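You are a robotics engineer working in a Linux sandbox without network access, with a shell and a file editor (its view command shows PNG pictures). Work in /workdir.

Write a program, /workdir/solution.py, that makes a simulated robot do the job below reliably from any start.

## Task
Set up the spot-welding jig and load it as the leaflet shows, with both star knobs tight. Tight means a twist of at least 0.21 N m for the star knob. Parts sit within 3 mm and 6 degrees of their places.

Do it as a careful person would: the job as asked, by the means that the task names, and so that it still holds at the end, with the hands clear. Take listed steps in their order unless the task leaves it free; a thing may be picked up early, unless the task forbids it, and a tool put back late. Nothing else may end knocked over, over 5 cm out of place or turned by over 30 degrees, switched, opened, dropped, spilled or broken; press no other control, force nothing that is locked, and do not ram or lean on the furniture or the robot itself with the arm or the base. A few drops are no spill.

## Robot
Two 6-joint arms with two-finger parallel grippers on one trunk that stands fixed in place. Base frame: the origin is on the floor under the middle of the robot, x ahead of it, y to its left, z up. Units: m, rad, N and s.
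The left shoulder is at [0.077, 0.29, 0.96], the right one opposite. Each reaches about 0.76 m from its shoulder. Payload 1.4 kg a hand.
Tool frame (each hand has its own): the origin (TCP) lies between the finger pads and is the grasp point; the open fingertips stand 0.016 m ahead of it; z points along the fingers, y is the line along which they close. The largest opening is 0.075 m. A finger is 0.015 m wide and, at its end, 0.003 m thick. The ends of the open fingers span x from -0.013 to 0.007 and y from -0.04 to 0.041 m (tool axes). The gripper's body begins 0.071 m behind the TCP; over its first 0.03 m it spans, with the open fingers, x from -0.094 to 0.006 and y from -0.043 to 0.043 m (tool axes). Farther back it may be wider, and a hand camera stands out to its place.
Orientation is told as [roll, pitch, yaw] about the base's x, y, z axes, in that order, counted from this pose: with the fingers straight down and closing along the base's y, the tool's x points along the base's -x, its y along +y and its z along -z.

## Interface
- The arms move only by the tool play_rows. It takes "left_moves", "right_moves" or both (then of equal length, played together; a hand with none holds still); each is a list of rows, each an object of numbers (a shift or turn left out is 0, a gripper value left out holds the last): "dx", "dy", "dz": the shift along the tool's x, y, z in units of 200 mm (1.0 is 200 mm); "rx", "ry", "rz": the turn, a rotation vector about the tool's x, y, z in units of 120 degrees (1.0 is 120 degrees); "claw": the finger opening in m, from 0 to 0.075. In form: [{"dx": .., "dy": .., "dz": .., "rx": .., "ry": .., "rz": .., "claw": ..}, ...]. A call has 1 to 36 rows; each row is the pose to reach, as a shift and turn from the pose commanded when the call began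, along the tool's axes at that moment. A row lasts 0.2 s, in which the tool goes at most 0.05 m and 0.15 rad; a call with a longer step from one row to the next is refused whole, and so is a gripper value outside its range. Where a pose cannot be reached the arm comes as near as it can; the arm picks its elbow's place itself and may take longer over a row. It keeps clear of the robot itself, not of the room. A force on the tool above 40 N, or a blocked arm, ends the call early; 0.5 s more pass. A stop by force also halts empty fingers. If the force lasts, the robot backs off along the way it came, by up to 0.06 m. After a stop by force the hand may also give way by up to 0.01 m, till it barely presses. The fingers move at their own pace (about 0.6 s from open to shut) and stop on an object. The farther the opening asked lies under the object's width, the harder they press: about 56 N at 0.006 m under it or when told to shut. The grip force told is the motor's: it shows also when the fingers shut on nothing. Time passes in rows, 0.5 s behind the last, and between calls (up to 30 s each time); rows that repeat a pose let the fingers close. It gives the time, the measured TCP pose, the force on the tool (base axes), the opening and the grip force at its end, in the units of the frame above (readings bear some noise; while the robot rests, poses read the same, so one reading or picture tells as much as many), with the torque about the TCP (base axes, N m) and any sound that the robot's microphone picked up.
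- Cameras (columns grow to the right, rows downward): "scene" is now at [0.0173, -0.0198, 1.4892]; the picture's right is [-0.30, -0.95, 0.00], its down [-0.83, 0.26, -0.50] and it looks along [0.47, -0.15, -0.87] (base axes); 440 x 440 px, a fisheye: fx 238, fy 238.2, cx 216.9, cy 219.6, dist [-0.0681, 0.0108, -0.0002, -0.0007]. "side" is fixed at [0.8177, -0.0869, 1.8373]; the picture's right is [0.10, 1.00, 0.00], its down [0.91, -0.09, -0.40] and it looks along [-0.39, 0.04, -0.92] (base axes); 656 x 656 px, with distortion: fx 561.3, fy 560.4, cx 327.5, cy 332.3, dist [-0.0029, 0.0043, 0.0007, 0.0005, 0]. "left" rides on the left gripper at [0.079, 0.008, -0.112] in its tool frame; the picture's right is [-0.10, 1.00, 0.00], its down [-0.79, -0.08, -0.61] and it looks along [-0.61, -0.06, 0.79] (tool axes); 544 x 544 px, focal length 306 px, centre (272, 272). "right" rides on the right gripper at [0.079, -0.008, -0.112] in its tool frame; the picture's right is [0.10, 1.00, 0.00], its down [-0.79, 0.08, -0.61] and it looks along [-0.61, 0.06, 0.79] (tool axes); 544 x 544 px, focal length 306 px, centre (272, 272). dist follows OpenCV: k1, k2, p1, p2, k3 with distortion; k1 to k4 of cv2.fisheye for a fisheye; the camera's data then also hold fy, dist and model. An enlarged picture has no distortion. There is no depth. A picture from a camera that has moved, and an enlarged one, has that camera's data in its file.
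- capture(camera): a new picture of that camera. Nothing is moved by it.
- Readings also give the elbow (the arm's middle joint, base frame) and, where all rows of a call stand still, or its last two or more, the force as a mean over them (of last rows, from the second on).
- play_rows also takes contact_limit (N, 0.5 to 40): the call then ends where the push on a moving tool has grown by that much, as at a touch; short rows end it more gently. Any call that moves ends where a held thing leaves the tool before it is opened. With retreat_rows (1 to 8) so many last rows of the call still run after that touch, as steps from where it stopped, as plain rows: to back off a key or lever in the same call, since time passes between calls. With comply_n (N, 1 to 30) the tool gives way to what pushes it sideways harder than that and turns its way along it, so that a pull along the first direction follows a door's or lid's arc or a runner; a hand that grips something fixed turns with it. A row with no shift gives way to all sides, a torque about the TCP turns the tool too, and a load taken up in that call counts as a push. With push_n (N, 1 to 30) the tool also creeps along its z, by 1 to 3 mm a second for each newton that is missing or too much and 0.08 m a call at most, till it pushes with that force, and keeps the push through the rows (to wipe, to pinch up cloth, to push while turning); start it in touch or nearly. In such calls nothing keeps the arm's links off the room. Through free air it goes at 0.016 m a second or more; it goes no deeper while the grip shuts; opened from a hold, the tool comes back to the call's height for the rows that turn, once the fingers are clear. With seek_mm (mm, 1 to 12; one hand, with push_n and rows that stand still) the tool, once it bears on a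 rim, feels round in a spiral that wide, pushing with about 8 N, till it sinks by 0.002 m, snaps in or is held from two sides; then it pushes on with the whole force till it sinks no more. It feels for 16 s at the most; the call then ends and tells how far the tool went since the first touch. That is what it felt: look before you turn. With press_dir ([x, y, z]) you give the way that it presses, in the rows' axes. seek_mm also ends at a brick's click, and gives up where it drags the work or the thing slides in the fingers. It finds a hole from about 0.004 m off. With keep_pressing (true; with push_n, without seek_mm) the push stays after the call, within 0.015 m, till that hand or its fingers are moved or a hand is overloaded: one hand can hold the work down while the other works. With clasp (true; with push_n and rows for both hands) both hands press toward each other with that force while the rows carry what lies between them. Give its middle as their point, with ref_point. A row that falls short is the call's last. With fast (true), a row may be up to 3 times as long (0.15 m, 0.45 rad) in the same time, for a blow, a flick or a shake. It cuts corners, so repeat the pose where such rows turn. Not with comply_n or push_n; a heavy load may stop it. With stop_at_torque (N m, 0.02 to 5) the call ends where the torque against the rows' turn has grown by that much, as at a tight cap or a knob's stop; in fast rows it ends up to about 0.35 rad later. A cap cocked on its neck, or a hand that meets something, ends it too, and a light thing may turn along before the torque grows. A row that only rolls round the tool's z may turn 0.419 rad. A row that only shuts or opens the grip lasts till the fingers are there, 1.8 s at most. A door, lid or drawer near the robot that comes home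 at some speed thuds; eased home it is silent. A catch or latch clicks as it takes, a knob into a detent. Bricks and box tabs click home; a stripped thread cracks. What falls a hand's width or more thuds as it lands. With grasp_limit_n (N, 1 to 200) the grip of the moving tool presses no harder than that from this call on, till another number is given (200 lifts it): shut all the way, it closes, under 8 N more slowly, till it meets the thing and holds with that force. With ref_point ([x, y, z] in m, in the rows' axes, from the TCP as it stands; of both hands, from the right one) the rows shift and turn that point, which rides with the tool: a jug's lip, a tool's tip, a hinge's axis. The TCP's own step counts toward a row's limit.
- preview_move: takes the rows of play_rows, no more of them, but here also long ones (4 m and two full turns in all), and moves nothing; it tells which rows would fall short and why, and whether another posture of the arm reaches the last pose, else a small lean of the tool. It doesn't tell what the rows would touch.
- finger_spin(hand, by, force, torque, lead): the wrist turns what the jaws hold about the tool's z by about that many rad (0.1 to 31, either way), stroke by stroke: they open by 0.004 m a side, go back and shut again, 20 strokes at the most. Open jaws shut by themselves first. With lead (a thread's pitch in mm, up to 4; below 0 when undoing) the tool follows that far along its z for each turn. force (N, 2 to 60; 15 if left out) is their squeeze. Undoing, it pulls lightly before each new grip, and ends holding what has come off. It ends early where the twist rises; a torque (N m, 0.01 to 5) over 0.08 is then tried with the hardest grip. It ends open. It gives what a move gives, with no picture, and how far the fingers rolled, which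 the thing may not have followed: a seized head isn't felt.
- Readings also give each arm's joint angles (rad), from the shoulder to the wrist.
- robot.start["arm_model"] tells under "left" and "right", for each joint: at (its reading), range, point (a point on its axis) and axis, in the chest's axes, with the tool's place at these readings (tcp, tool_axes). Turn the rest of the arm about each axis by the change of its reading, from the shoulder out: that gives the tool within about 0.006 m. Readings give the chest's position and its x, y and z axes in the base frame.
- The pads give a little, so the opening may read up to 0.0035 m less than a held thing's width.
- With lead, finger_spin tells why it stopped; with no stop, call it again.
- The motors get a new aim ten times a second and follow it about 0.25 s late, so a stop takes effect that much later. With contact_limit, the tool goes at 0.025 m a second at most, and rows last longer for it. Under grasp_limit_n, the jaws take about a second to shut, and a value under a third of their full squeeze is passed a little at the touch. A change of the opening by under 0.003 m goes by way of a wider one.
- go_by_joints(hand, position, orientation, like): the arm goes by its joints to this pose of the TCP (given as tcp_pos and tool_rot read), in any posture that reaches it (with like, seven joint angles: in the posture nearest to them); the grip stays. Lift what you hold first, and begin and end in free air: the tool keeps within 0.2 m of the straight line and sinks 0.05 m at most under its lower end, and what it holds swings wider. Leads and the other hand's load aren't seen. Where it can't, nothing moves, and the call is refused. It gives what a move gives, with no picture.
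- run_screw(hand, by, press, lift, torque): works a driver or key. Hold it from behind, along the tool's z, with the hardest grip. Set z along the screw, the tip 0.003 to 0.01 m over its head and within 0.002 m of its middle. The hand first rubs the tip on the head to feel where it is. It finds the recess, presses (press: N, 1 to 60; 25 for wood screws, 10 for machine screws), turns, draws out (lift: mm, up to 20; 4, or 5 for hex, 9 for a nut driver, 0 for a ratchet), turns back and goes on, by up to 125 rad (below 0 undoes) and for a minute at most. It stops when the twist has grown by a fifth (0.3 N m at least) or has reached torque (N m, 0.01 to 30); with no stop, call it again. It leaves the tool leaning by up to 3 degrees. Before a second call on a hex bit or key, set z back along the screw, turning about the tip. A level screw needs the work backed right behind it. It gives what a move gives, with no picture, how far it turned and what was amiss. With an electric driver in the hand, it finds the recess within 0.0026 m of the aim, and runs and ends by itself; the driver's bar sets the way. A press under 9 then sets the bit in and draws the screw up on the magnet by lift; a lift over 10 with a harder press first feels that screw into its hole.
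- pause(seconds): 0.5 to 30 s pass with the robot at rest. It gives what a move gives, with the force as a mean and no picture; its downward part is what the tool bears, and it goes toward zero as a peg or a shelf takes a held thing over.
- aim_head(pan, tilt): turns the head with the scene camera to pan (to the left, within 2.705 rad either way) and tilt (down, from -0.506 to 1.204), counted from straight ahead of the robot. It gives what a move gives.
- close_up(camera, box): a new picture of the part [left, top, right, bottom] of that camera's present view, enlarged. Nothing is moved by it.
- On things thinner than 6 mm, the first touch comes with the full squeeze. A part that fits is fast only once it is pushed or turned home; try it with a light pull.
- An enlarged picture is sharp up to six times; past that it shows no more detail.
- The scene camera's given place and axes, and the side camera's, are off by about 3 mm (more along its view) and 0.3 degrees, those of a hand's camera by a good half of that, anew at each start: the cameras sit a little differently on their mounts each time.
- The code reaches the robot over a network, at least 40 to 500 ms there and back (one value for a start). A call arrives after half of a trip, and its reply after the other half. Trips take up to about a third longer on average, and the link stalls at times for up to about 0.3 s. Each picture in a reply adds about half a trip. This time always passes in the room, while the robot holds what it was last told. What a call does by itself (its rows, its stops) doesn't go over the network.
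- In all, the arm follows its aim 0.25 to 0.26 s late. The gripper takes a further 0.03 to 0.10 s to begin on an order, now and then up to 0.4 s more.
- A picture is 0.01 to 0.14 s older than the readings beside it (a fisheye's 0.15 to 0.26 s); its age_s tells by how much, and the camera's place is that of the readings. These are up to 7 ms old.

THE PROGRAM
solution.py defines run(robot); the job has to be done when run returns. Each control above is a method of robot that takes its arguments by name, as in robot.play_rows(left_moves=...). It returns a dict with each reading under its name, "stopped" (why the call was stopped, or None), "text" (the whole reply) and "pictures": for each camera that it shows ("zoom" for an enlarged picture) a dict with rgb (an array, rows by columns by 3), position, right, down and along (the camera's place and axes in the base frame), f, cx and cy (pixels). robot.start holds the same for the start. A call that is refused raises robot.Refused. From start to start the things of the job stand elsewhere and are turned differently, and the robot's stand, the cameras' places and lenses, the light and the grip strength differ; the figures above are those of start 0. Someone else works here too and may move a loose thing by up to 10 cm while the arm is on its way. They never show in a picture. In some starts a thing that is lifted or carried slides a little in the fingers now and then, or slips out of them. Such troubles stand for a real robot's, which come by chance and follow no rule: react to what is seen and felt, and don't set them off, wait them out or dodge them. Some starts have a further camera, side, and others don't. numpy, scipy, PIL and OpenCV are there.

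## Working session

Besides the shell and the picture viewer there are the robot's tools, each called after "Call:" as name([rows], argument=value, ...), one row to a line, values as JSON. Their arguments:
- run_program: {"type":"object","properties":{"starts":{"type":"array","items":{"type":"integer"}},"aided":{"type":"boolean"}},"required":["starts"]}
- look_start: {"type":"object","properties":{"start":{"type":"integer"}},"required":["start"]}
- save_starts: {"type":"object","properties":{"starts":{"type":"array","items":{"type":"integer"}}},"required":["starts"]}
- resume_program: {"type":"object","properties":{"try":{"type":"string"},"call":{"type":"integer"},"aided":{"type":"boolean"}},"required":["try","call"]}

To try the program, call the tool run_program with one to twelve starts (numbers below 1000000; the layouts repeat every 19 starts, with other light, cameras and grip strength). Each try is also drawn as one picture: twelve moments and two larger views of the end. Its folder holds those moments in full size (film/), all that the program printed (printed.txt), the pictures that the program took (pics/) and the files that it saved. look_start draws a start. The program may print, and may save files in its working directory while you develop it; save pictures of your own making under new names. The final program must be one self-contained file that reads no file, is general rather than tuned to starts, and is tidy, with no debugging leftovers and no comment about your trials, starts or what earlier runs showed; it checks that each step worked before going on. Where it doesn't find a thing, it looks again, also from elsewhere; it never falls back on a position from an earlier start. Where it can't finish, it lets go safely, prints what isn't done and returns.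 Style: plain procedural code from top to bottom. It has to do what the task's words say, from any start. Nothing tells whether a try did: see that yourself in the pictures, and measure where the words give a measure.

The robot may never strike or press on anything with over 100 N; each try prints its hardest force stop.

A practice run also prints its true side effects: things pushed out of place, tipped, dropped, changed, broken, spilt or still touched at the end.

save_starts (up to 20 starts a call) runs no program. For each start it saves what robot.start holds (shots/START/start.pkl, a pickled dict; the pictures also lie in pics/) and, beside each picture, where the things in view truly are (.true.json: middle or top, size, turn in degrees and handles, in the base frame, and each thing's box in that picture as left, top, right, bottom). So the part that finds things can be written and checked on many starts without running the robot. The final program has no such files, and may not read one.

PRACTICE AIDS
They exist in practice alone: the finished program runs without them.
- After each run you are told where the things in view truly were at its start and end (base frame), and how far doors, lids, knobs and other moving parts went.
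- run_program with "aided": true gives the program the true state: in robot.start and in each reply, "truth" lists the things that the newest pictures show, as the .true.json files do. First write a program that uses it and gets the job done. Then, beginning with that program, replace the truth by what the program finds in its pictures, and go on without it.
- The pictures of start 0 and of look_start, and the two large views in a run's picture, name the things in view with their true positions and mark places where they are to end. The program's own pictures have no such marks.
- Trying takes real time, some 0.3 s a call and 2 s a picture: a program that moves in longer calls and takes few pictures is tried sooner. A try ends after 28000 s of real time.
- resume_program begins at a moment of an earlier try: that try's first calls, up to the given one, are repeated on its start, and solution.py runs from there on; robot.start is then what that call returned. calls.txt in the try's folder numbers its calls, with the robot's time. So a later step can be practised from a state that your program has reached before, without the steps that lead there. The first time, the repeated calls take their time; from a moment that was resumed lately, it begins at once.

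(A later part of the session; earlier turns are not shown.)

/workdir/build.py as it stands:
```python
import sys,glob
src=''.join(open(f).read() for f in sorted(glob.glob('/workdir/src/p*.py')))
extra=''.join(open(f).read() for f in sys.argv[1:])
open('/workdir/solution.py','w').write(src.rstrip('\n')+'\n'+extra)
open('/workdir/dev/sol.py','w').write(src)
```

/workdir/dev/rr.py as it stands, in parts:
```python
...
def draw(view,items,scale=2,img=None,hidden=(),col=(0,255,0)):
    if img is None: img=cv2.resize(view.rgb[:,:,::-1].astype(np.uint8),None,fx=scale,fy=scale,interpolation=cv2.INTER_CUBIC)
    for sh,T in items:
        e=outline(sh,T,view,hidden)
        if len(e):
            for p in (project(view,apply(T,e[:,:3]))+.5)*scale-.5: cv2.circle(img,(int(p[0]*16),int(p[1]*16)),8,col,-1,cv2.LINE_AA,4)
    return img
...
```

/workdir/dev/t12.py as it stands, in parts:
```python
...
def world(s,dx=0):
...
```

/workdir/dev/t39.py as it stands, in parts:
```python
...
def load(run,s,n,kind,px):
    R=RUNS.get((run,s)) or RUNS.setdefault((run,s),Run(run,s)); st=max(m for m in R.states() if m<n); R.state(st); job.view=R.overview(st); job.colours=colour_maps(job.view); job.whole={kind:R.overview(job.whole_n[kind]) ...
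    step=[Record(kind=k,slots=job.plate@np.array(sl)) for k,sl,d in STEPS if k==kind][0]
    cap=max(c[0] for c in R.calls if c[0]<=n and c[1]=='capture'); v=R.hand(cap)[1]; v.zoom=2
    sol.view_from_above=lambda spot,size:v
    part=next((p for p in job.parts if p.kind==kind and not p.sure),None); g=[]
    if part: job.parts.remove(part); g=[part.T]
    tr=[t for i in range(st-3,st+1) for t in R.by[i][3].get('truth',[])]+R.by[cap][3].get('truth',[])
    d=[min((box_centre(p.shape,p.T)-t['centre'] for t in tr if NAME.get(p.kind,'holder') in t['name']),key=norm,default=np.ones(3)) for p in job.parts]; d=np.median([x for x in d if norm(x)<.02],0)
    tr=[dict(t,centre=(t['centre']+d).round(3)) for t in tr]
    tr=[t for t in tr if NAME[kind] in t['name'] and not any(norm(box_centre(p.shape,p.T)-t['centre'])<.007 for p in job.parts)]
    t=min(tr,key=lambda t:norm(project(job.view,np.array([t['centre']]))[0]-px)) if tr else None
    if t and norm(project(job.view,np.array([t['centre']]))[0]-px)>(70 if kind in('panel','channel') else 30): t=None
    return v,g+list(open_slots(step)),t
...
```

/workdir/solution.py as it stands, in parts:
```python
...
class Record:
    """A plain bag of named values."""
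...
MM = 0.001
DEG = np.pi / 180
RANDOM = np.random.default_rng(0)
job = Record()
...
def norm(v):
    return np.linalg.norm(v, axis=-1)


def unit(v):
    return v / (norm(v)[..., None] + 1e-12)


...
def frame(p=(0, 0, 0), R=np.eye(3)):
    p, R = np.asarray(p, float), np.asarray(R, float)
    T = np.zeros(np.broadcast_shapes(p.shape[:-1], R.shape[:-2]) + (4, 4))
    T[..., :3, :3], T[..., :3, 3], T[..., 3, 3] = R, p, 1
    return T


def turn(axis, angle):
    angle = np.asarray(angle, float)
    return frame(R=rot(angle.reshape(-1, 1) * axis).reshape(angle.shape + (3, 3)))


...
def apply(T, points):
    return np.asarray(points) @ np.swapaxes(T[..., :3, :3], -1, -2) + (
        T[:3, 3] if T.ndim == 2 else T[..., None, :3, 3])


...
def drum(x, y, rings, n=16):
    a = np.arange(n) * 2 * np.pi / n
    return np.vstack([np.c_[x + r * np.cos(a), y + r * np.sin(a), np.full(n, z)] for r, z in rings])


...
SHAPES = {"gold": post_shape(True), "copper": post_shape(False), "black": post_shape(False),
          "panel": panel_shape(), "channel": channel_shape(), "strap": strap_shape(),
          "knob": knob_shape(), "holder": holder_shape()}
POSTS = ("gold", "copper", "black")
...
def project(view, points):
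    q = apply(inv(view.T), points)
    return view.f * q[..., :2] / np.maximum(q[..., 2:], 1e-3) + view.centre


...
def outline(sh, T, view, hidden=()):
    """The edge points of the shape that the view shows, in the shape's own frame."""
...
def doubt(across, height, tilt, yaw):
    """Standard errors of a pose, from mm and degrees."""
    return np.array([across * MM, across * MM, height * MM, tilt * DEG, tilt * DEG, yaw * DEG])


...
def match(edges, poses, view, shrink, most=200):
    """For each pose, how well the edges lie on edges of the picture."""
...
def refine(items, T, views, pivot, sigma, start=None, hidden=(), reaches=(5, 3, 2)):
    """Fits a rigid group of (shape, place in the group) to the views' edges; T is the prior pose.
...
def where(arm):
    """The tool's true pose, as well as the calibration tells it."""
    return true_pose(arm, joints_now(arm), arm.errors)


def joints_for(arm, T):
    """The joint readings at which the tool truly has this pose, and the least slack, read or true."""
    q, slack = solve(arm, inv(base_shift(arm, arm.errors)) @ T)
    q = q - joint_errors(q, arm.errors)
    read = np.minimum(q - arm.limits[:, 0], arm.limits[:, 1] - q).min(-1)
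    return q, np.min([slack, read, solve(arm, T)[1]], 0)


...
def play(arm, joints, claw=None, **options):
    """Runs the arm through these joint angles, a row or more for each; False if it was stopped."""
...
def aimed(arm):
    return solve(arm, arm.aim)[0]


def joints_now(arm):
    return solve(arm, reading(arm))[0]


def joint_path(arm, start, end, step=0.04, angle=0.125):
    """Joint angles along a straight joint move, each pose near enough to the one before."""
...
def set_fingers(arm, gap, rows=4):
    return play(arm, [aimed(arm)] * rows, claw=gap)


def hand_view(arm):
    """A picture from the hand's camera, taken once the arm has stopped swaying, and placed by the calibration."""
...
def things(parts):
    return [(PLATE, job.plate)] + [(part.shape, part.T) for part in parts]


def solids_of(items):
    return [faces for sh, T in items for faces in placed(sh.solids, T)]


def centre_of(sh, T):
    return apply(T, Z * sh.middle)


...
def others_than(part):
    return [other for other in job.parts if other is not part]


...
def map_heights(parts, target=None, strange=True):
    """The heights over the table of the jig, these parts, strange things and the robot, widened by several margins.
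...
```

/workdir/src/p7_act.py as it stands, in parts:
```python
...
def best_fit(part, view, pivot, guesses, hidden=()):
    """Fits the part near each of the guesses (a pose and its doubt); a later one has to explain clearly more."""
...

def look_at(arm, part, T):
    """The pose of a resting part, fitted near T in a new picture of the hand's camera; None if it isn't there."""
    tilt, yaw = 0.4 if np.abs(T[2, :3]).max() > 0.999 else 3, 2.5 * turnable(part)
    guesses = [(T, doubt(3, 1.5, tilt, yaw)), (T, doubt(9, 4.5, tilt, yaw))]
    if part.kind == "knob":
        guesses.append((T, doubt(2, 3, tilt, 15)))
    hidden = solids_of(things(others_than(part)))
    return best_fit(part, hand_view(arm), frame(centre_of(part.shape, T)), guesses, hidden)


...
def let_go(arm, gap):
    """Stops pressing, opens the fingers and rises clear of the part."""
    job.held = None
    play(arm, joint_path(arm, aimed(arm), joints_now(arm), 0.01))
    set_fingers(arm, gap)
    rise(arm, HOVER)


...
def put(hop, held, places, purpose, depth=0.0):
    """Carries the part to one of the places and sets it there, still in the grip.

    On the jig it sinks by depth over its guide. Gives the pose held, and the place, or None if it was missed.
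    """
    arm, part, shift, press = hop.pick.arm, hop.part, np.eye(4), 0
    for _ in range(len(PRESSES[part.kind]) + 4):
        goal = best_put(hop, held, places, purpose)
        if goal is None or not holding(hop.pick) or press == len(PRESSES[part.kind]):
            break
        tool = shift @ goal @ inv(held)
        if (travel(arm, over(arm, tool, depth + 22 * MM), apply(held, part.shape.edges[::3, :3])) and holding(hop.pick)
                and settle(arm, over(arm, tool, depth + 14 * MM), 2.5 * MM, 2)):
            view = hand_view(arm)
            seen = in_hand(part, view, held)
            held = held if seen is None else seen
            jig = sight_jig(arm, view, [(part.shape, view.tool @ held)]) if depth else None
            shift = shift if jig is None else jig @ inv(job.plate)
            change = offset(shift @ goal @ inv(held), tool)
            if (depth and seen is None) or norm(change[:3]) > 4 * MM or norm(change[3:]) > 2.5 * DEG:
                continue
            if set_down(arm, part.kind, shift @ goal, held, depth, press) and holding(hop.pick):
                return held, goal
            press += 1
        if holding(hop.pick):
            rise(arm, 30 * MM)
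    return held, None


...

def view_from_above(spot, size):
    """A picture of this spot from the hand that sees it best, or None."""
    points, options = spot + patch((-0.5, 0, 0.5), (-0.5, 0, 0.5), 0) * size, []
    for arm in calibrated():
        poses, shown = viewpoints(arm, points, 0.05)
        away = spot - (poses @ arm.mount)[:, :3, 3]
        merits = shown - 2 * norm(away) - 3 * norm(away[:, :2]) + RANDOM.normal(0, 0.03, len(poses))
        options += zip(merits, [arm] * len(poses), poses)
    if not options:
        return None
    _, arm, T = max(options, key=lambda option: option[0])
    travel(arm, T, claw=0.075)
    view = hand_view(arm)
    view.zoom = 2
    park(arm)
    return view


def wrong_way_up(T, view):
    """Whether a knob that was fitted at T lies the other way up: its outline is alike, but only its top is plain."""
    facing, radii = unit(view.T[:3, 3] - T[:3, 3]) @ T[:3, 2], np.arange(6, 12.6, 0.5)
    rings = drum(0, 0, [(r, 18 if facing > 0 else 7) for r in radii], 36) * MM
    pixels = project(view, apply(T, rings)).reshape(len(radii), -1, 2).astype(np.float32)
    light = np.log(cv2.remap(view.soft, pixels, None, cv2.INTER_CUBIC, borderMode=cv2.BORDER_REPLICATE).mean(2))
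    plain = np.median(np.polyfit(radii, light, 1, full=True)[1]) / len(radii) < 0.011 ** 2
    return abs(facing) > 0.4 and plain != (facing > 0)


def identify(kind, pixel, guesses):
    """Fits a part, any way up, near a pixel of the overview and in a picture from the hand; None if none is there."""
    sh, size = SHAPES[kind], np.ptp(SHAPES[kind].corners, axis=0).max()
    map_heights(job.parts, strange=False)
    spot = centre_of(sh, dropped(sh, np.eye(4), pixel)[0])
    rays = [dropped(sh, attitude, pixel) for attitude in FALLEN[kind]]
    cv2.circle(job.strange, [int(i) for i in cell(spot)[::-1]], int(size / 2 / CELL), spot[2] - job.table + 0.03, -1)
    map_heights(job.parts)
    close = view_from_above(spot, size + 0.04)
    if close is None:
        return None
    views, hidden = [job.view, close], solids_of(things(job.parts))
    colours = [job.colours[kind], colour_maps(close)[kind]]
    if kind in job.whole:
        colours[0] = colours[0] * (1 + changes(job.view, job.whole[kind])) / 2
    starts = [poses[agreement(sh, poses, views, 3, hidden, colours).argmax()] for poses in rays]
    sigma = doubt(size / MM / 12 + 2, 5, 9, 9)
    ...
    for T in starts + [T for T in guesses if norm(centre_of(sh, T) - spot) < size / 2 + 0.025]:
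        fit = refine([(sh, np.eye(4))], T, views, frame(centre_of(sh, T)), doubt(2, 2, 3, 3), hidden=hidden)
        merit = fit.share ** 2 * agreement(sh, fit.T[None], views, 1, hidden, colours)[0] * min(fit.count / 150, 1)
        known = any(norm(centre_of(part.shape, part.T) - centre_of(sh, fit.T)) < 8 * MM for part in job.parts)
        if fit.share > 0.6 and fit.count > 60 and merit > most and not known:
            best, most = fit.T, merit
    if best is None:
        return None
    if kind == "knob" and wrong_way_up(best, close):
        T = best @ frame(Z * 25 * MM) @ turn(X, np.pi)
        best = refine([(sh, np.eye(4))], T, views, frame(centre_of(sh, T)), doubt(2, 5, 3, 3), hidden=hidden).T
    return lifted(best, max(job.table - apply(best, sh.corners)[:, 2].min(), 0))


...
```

```bash
cd /workdir; python3 - <<'E'
p='src/p7_act.py'; s=open(p).read()
a=s.index('def wrong_way_up(T, view):'); b=s.index('def identify(')
s=s[:a]+s[b:]
s=s.replace('''def look_at(arm, part, T):
    """The pose of a resting part, fitted near T in a new picture of the hand's camera; None if it isn't there."""
''','''# Parts whose outline is much alike either way up, and the turn that swaps the two ends of their body.
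OVERTURNS = {kind: frame(Z * ends * MM) @ turn(X, np.pi) for kind, ends in (("knob", 25), ("copper", 56), ("black", 56))}


def wrong_way_up(kind, T, view):
    """Whether a part that was fitted at T has its other end toward the camera.

    A knob's top is plain, unlike the face with the hub, and a post's spigot shows by its edges.
    """
    sh, facing = SHAPES[kind], unit(view.T[:3, 3] - T[:3, 3]) @ T[:3, 2]
    if kind not in OVERTURNS or abs(facing) < 0.5:
        return False
    T = T @ OVERTURNS[kind] if facing > 0 else T
    if kind == "knob":
        radii = np.arange(6, 12.6, 0.5)
        rings = apply(T, drum(0, 0, [(r, 7) for r in radii], 36) * MM)
        pixels = project(view, rings).reshape(len(radii), -1, 2).astype(np.float32)
        light = np.log(cv2.remap(view.soft, pixels, None, cv2.INTER_CUBIC, borderMode=cv2.BORDER_REPLICATE).mean(2))
        foot = np.median(np.polyfit(radii, light, 1, full=True)[1]) / len(radii) > 0.016 ** 2
    else:
        T = refine([(sh, np.eye(4))], T, [view], frame(centre_of(sh, T)), doubt(1, 1, 1, 1)).T
        edges = outline(sh, T, view)
        foot = match(edges[edges[:, 2] < 14 * MM], T[None], view, 1)[0] > 0.28
    return foot == (facing > 0)


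def look_at(arm, part, T):
    """The pose of a resting part, fitted near T in a new picture of the hand's camera; None if it isn't there so."""
''')
s=s.replace('''    hidden = solids_of(things(others_than(part)))
    return best_fit(part, hand_view(arm), frame(centre_of(part.shape, T)), guesses, hidden)
''','''    view = hand_view(arm)
    seen = best_fit(part, view, frame(centre_of(part.shape, T)), guesses, solids_of(things(others_than(part))))
    return None if seen is None or wrong_way_up(part.kind, seen, view) else seen
''')
s=s.replace('''def view_from_above(spot, size):
    """A picture of this spot from the hand that sees it best, or None."""''','''def view_from_above(spot, size, aside):
    """A picture of this spot from the hand that sees it best from so far aside, or None."""''')
s=s.replace('''        merits = shown - 2 * norm(away) - 3 * norm(away[:, :2]) + RANDOM.normal(0, 0.03, len(poses))''','''        merits = shown - 2 * norm(away) - 3 * abs(norm(away[:, :2]) - aside) + RANDOM.normal(0, 0.03, len(poses))''')
s=s.replace('close = view_from_above(spot, size + 0.04)','close = view_from_above(spot, size + 0.04, 0.09 * (kind in OVERTURNS))')
s=s.replace('''    if kind == "knob" and wrong_way_up(best, close):
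        T = best @ frame(Z * 25 * MM) @ turn(X, np.pi)
''','''    if wrong_way_up(kind, best, close):
        T = best @ OVERTURNS[kind]
''')
open(p,'w').write(s)
p='dev/t39.py'; s=open(p).read(); s=s.replace('lambda spot,size:v','lambda spot,size,aside:v'); open(p,'w').write(s)
E
python3 build.py; awk 'length>120' solution.py; awk '$1>=635 && $1<=701' runs/027_start84/log.txt | grep -v "settle\|survey" | cut -c1-150; cd dev; export OMP_NUM_THREADS=1; cat > t59.py <<'E'
from t57 import *
print('flagged:',[(c.name,c.kind) for c in C if wrong_way_up(c.kind,c.F,c.v)],'of',len(C))
from t12 import world
world(1); map_heights(job.parts); sol.travel=lambda arm,T,claw:out.append((arm,T)); sol.hand_view=lambda arm:Record(); sol.park=lambda arm:None
for spot in [(.3,.2),(.46,.4),(.6,.3),(.5,-.1),(.66,0),(.3,.6),(.28,-.1)]:
    out=[]; s=np.r_[spot,.76]
    for _ in range(3): sol.view_from_above(s,.08,.09)
    print(spot,[('%.0f deg %.2f'%(np.arccos(unit((T@a.mount)[:3,3]-s)[2])/DEG,norm((T@a.mount)[:3,3]-s))) for a,T in out])
E
python3 t59.py
```

```text
OVERTURNS = {kind: frame(Z * ends * MM) @ turn(X, np.pi) for kind, ends in (("knob", 25), ("copper", 56), ("black", 56))}
 635  1381  HOP channel right [ 0.51 -0.1   0.78] yaw21 p20 s0 -> right [ 0.51 -0.17  0.77] yaw-30 p20 s60 tip odd cost 30.6 w 22 real 1510
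 639  1399   look channel [ 3.  -0.7 -4.5  0.2  0.  -0. ] share 0.98 n 106 slack 0.33
 642  1402   look channel [ 0.8 -0.4 -0.9  0.  -0.1 -0.1] share 0.99 n 108 slack 0.34
 645  1411   fingers 0 -> 21.1 51.9
 646  1413   rise True sag [0. 0. 0. 0. 0. 0.]
 648  1414   inhand [-0.5  1.1  0.3 -0.7  0.   0.5] share 0.97 n 98
 652  1423   inhand [ 0.6  0.6  0.3 -2.3  0.7  0.3] share 0.91 n 98
 654  1427    home [-0.6  0.4 -3.5 -0.1  0.1 -0.2] F [-1.8, -1.1, 0.8]
 656  1429   fingers 35 -> 34.9 0.1
 657  1432  RESULT staged 
 669  1464  NOTE identify channel [965. 171.] (array([ 0.53, -0.15,  0.76]), 'up', array([0.03, 0.99, 0.11])) share 0.96 n 274
 673  1464  HOP channel right [ 0.52 -0.14  0.77] yaw-28 p18 s6 -> right [ 0.51 -0.17  0.77] yaw-30 p20 s60 tip odd cost 30.6 w 22 real 1599
 676  1489   look channel [-2.2 -0.8 -0.2 -0.9  1.1  0.5] share 0.92 n 107 slack 0.38
 678  1495   fingers 0 -> 21.7 52.3
 679  1497   rise True sag [0. 0. 0. 0. 0. 0.]
 681  1498   inhand [-0.1  0.8  0.7 -0.8 -2.1  0.7] share 0.88 n 100
 686  1508   inhand [-0.4  0.3  1.1 -0.6 -0.3  0.3] share 0.97 n 102
 688  1512    home [-0.6  0.3 -3.1  0.1  0.2  0.2] F [-1.7, -0.1, 0.7]
 690  1515   fingers 35 -> 34.3 0.2
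 691  1517  RESULT staged 
 701  1546  NOTE identify channel [964. 170.] (array([ 0.53, -0.14,  0.76]), 'up', array([-0.01,  1.  ,  0.01])) share 0.95 n 202
flagged: [('20:40:493', 'black'), ('20:44:861', 'knob'), ('20:44:863', 'knob'), ('20:44:951', 'knob'), ('20:44:953', 'knob'), ('20:44:1040', 'knob'), ('20:44:1042', 'knob'), ('20:44:1132', 'knob'), ('20:44:1217', 'knob'), ('20:47:1175', 'knob'), ('20:47:1177', 'knob'), ('20:57:652', 'knob'), ('20:57:654', 'knob'), ('20:57:751', 'knob'), ('20:57:753', 'knob'), ('20:57:834', 'knob'), ('27:80:459', 'black'), ('27:80:462', 'black'), ('27:80:482', 'black'), ('27:80:485', 'black'), ('27:80:504', 'black'), ('27:78:300', 'copper')] of 507
(0.3, 0.2) ['23 deg 0.22', '33 deg 0.20', '22 deg 0.20']
(0.46, 0.4) ['32 deg 0.17', '23 deg 0.24', '18 deg 0.22']
(0.6, 0.3) ['47 deg 0.16', '54 deg 0.17', '18 deg 0.24']
(0.5, -0.1) ['56 deg 0.16', '22 deg 0.21', '24 deg 0.22']
(0.66, 0) ['63 deg 0.23', '61 deg 0.24', '61 deg 0.21']
(0.3, 0.6) ['26 deg 0.21', '37 deg 0.16', '22 deg 0.20']
(0.28, -0.1) ['30 deg 0.23', '31 deg 0.20', '29 deg 0.21']
```

```bash
cd /workdir; python3 - <<'E'
p='src/p7_act.py'; s=open(p).read()
s=s.replace('''OVERTURNS = {kind: frame(Z * ends * MM) @ turn(X, np.pi) for kind, ends in (("knob", 25), ("copper", 56), ("black", 56))}''','''OVERTURNS = {kind: frame(Z * z * MM) @ turn(X, np.pi) for kind, z in (("knob", 25), ("copper", 56), ("black", 56))}''')
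s=s.replace('''and a post's spigot shows by its edges.''','''and a post's spigot shows by its edges if seen aslant.''')
s=s.replace('''    if kind not in OVERTURNS or abs(facing) < 0.5:''','''    if kind not in OVERTURNS or abs(facing) < 0.5 or (kind in POSTS and abs(facing) > 0.95):''')
s=s.replace('''def view_from_above(spot, size, aside):
    """A picture of this spot from the hand that sees it best from so far aside, or None."""''','''def view_from_above(spot, size, slant):
    """A picture of this spot from the hand that sees it best at about this slant, or None."""''')
s=s.replace('''        merits = shown - 2 * norm(away) - 3 * abs(norm(away[:, :2]) - aside) + RANDOM.normal(0, 0.03, len(poses))''','''        aside = norm(away[:, :2]) + away[:, 2] * np.tan(slant)
        merits = shown - 2 * norm(away) - (3 + 8 * slant) * np.abs(aside) + RANDOM.normal(0, 0.03, len(poses))''')
s=s.replace('0.09 * (kind in OVERTURNS))','30 * DEG * (kind in OVERTURNS))')
s=s.replace('''    """Stops pressing, opens the fingers and rises clear of the part."""
    job.held = None
    play(arm, joint_path(arm, aimed(arm), joints_now(arm), 0.01))
    set_fingers(arm, gap)
''','''    """Stops pressing, opens the fingers and rises clear of the part; a finger that is under it is drawn out first."""
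    job.held = None
    play(arm, joint_path(arm, aimed(arm), joints_now(arm), 0.01))
    set_fingers(arm, gap)
    T = where(arm)
    if abs(T[2, 1]) > 0.3:
        way = np.outer(np.linspace(4, 32, 8) * MM, unit(Z - T[2, 1] * T[:3, 1]))
        play(arm, joints_for(arm, frame(way) @ T)[0])
''')
open(p,'w').write(s)
E
python3 build.py; awk 'length>120' solution.py; cd dev; export OMP_NUM_THREADS=1; sed -i 's/sol.view_from_above(s,.08,.09)/sol.view_from_above(s,.08,30*DEG)/' t59.py; cat >> t59.py <<'E'
t=[]
for c in C:
    if c.name in('20:57:652','20:57:654'): im=draw(c.v,[(SHAPES[c.kind],c.F)],3); t+=[(255*(im/255.)**.6).astype(np.uint8)]; print(c.F[2,:3],unit(c.v.T[:3,3]-c.F[:3,3])@c.F[:3,2])
cv2.imwrite('../v/a.png',np.hstack(t))
E
python3 t59.py | cut -c1-100
```

```text
flagged: [('20:44:861', 'knob'), ('20:44:863', 'knob'), ('20:44:951', 'knob'), ('20:44:953', 'knob')
(0.3, 0.2) ['28 deg 0.26', '33 deg 0.20', '29 deg 0.24']
(0.46, 0.4) ['32 deg 0.17', '30 deg 0.23', '32 deg 0.24']
(0.6, 0.3) ['31 deg 0.25', '31 deg 0.24', '30 deg 0.28']
(0.5, -0.1) ['28 deg 0.22', '32 deg 0.21', '29 deg 0.25']
(0.66, 0) ['29 deg 0.35', '49 deg 0.27', '61 deg 0.21']
(0.3, 0.6) ['26 deg 0.21', '31 deg 0.19', '29 deg 0.26']
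(0.28, -0.1) ['30 deg 0.23', '31 deg 0.20', '29 deg 0.21']
[0.   0.05 1.  ] 0.8447467855592322
[0.02 0.07 1.  ] 0.856236765056825
```

View /workdir/v/a.png

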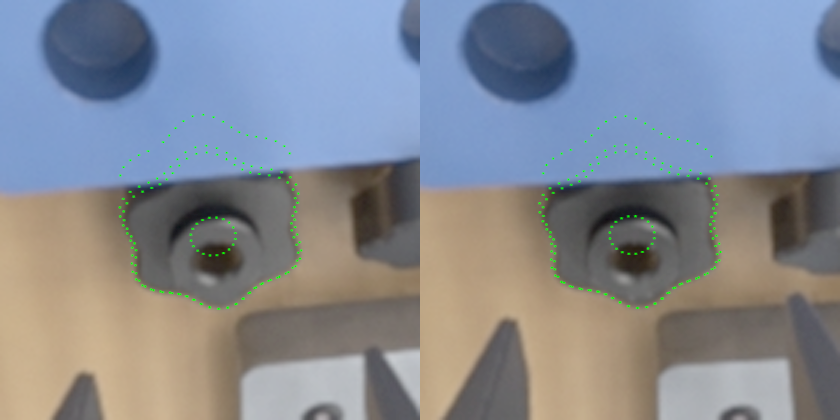

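```bash
cd /workdir; ls; wc -l src/* solution.py; cat build.py; cat dev/inject.py
```

```text
build.py
dbg
dev
lst.py
mkres.py
mont.py
old
pics
runs
shots
solution.py
src
start0
v
    90 src/p1_geom.py
   152 src/p2_shapes.py
   195 src/p3_vision.py
   284 src/p4_arm.py
   302 src/p5_survey.py
   263 src/p6_plan.py
   685 src/p7_act.py
  1971 solution.py
  3942 total
import sys,glob
src=''.join(open(f).read() for f in sorted(glob.glob('/workdir/src/p*.py')))
extra=''.join(open(f).read() for f in sys.argv[1:])
open('/workdir/solution.py','w').write(src.rstrip('\n')+'\n'+extra)
open('/workdir/dev/sol.py','w').write(src)

# dev only: drops parts on the way, and goes on with later steps when one is given up
_R=np.random.default_rng(int(_tm.time()*1000)%2**32); _dropped=set(); _play=play; _travel=travel
DROP={'gold':.3,'copper':.5,'black':.5,'panel':.7,'channel':.7,'strap':.6,'knob':.8}
def travel(arm,T,load=(),claw=None):
    global play
    part=job.held
    if part is None or id(part) in _dropped or getattr(part,'fresh',None) is False or not len(load): return _travel(arm,T,load,claw)
    _dropped.add(id(part)); _keep.append(part)
    if _R.random()>DROP[part.kind] or _count.get(part.kind,0)>=2: return _travel(arm,T,load,claw)
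    _count[part.kind]=_count.get(part.kind,0)+1
    def cut(arm,joints,claw=None,**k):
        n=int(_R.integers(1,max(len(joints)-3,2))); _play(arm,joints[:n]); _log('NOTE DROP',part.kind,where(arm)[:3,3].round(3))
        _play(arm,joints[n:n+4],min(finger_gap(arm)+.02,.075)); job.held=None; return False
    play=cut
    try: return _travel(arm,T,load,claw)
    finally: play=_play
_keep=[]; _count={}
_work=work
def work(steps):
    for st in steps:
        _work([st]); _log('NOTE STEP',st.kind,finished(st))
        if not finished(st):
            if st.kind in('panel','strap'): return
            for q in job.parts:
                if q.kind==st.kind: q.sure=True
```

```bash
cd /workdir; python3 build.py; python3 -c "import ast;ast.parse(open('solution.py').read())"; mkdir -p old/src_028; cp src/* old/src_028/; cp solution.py old/solution_028.py
```

```text
(no output)
```

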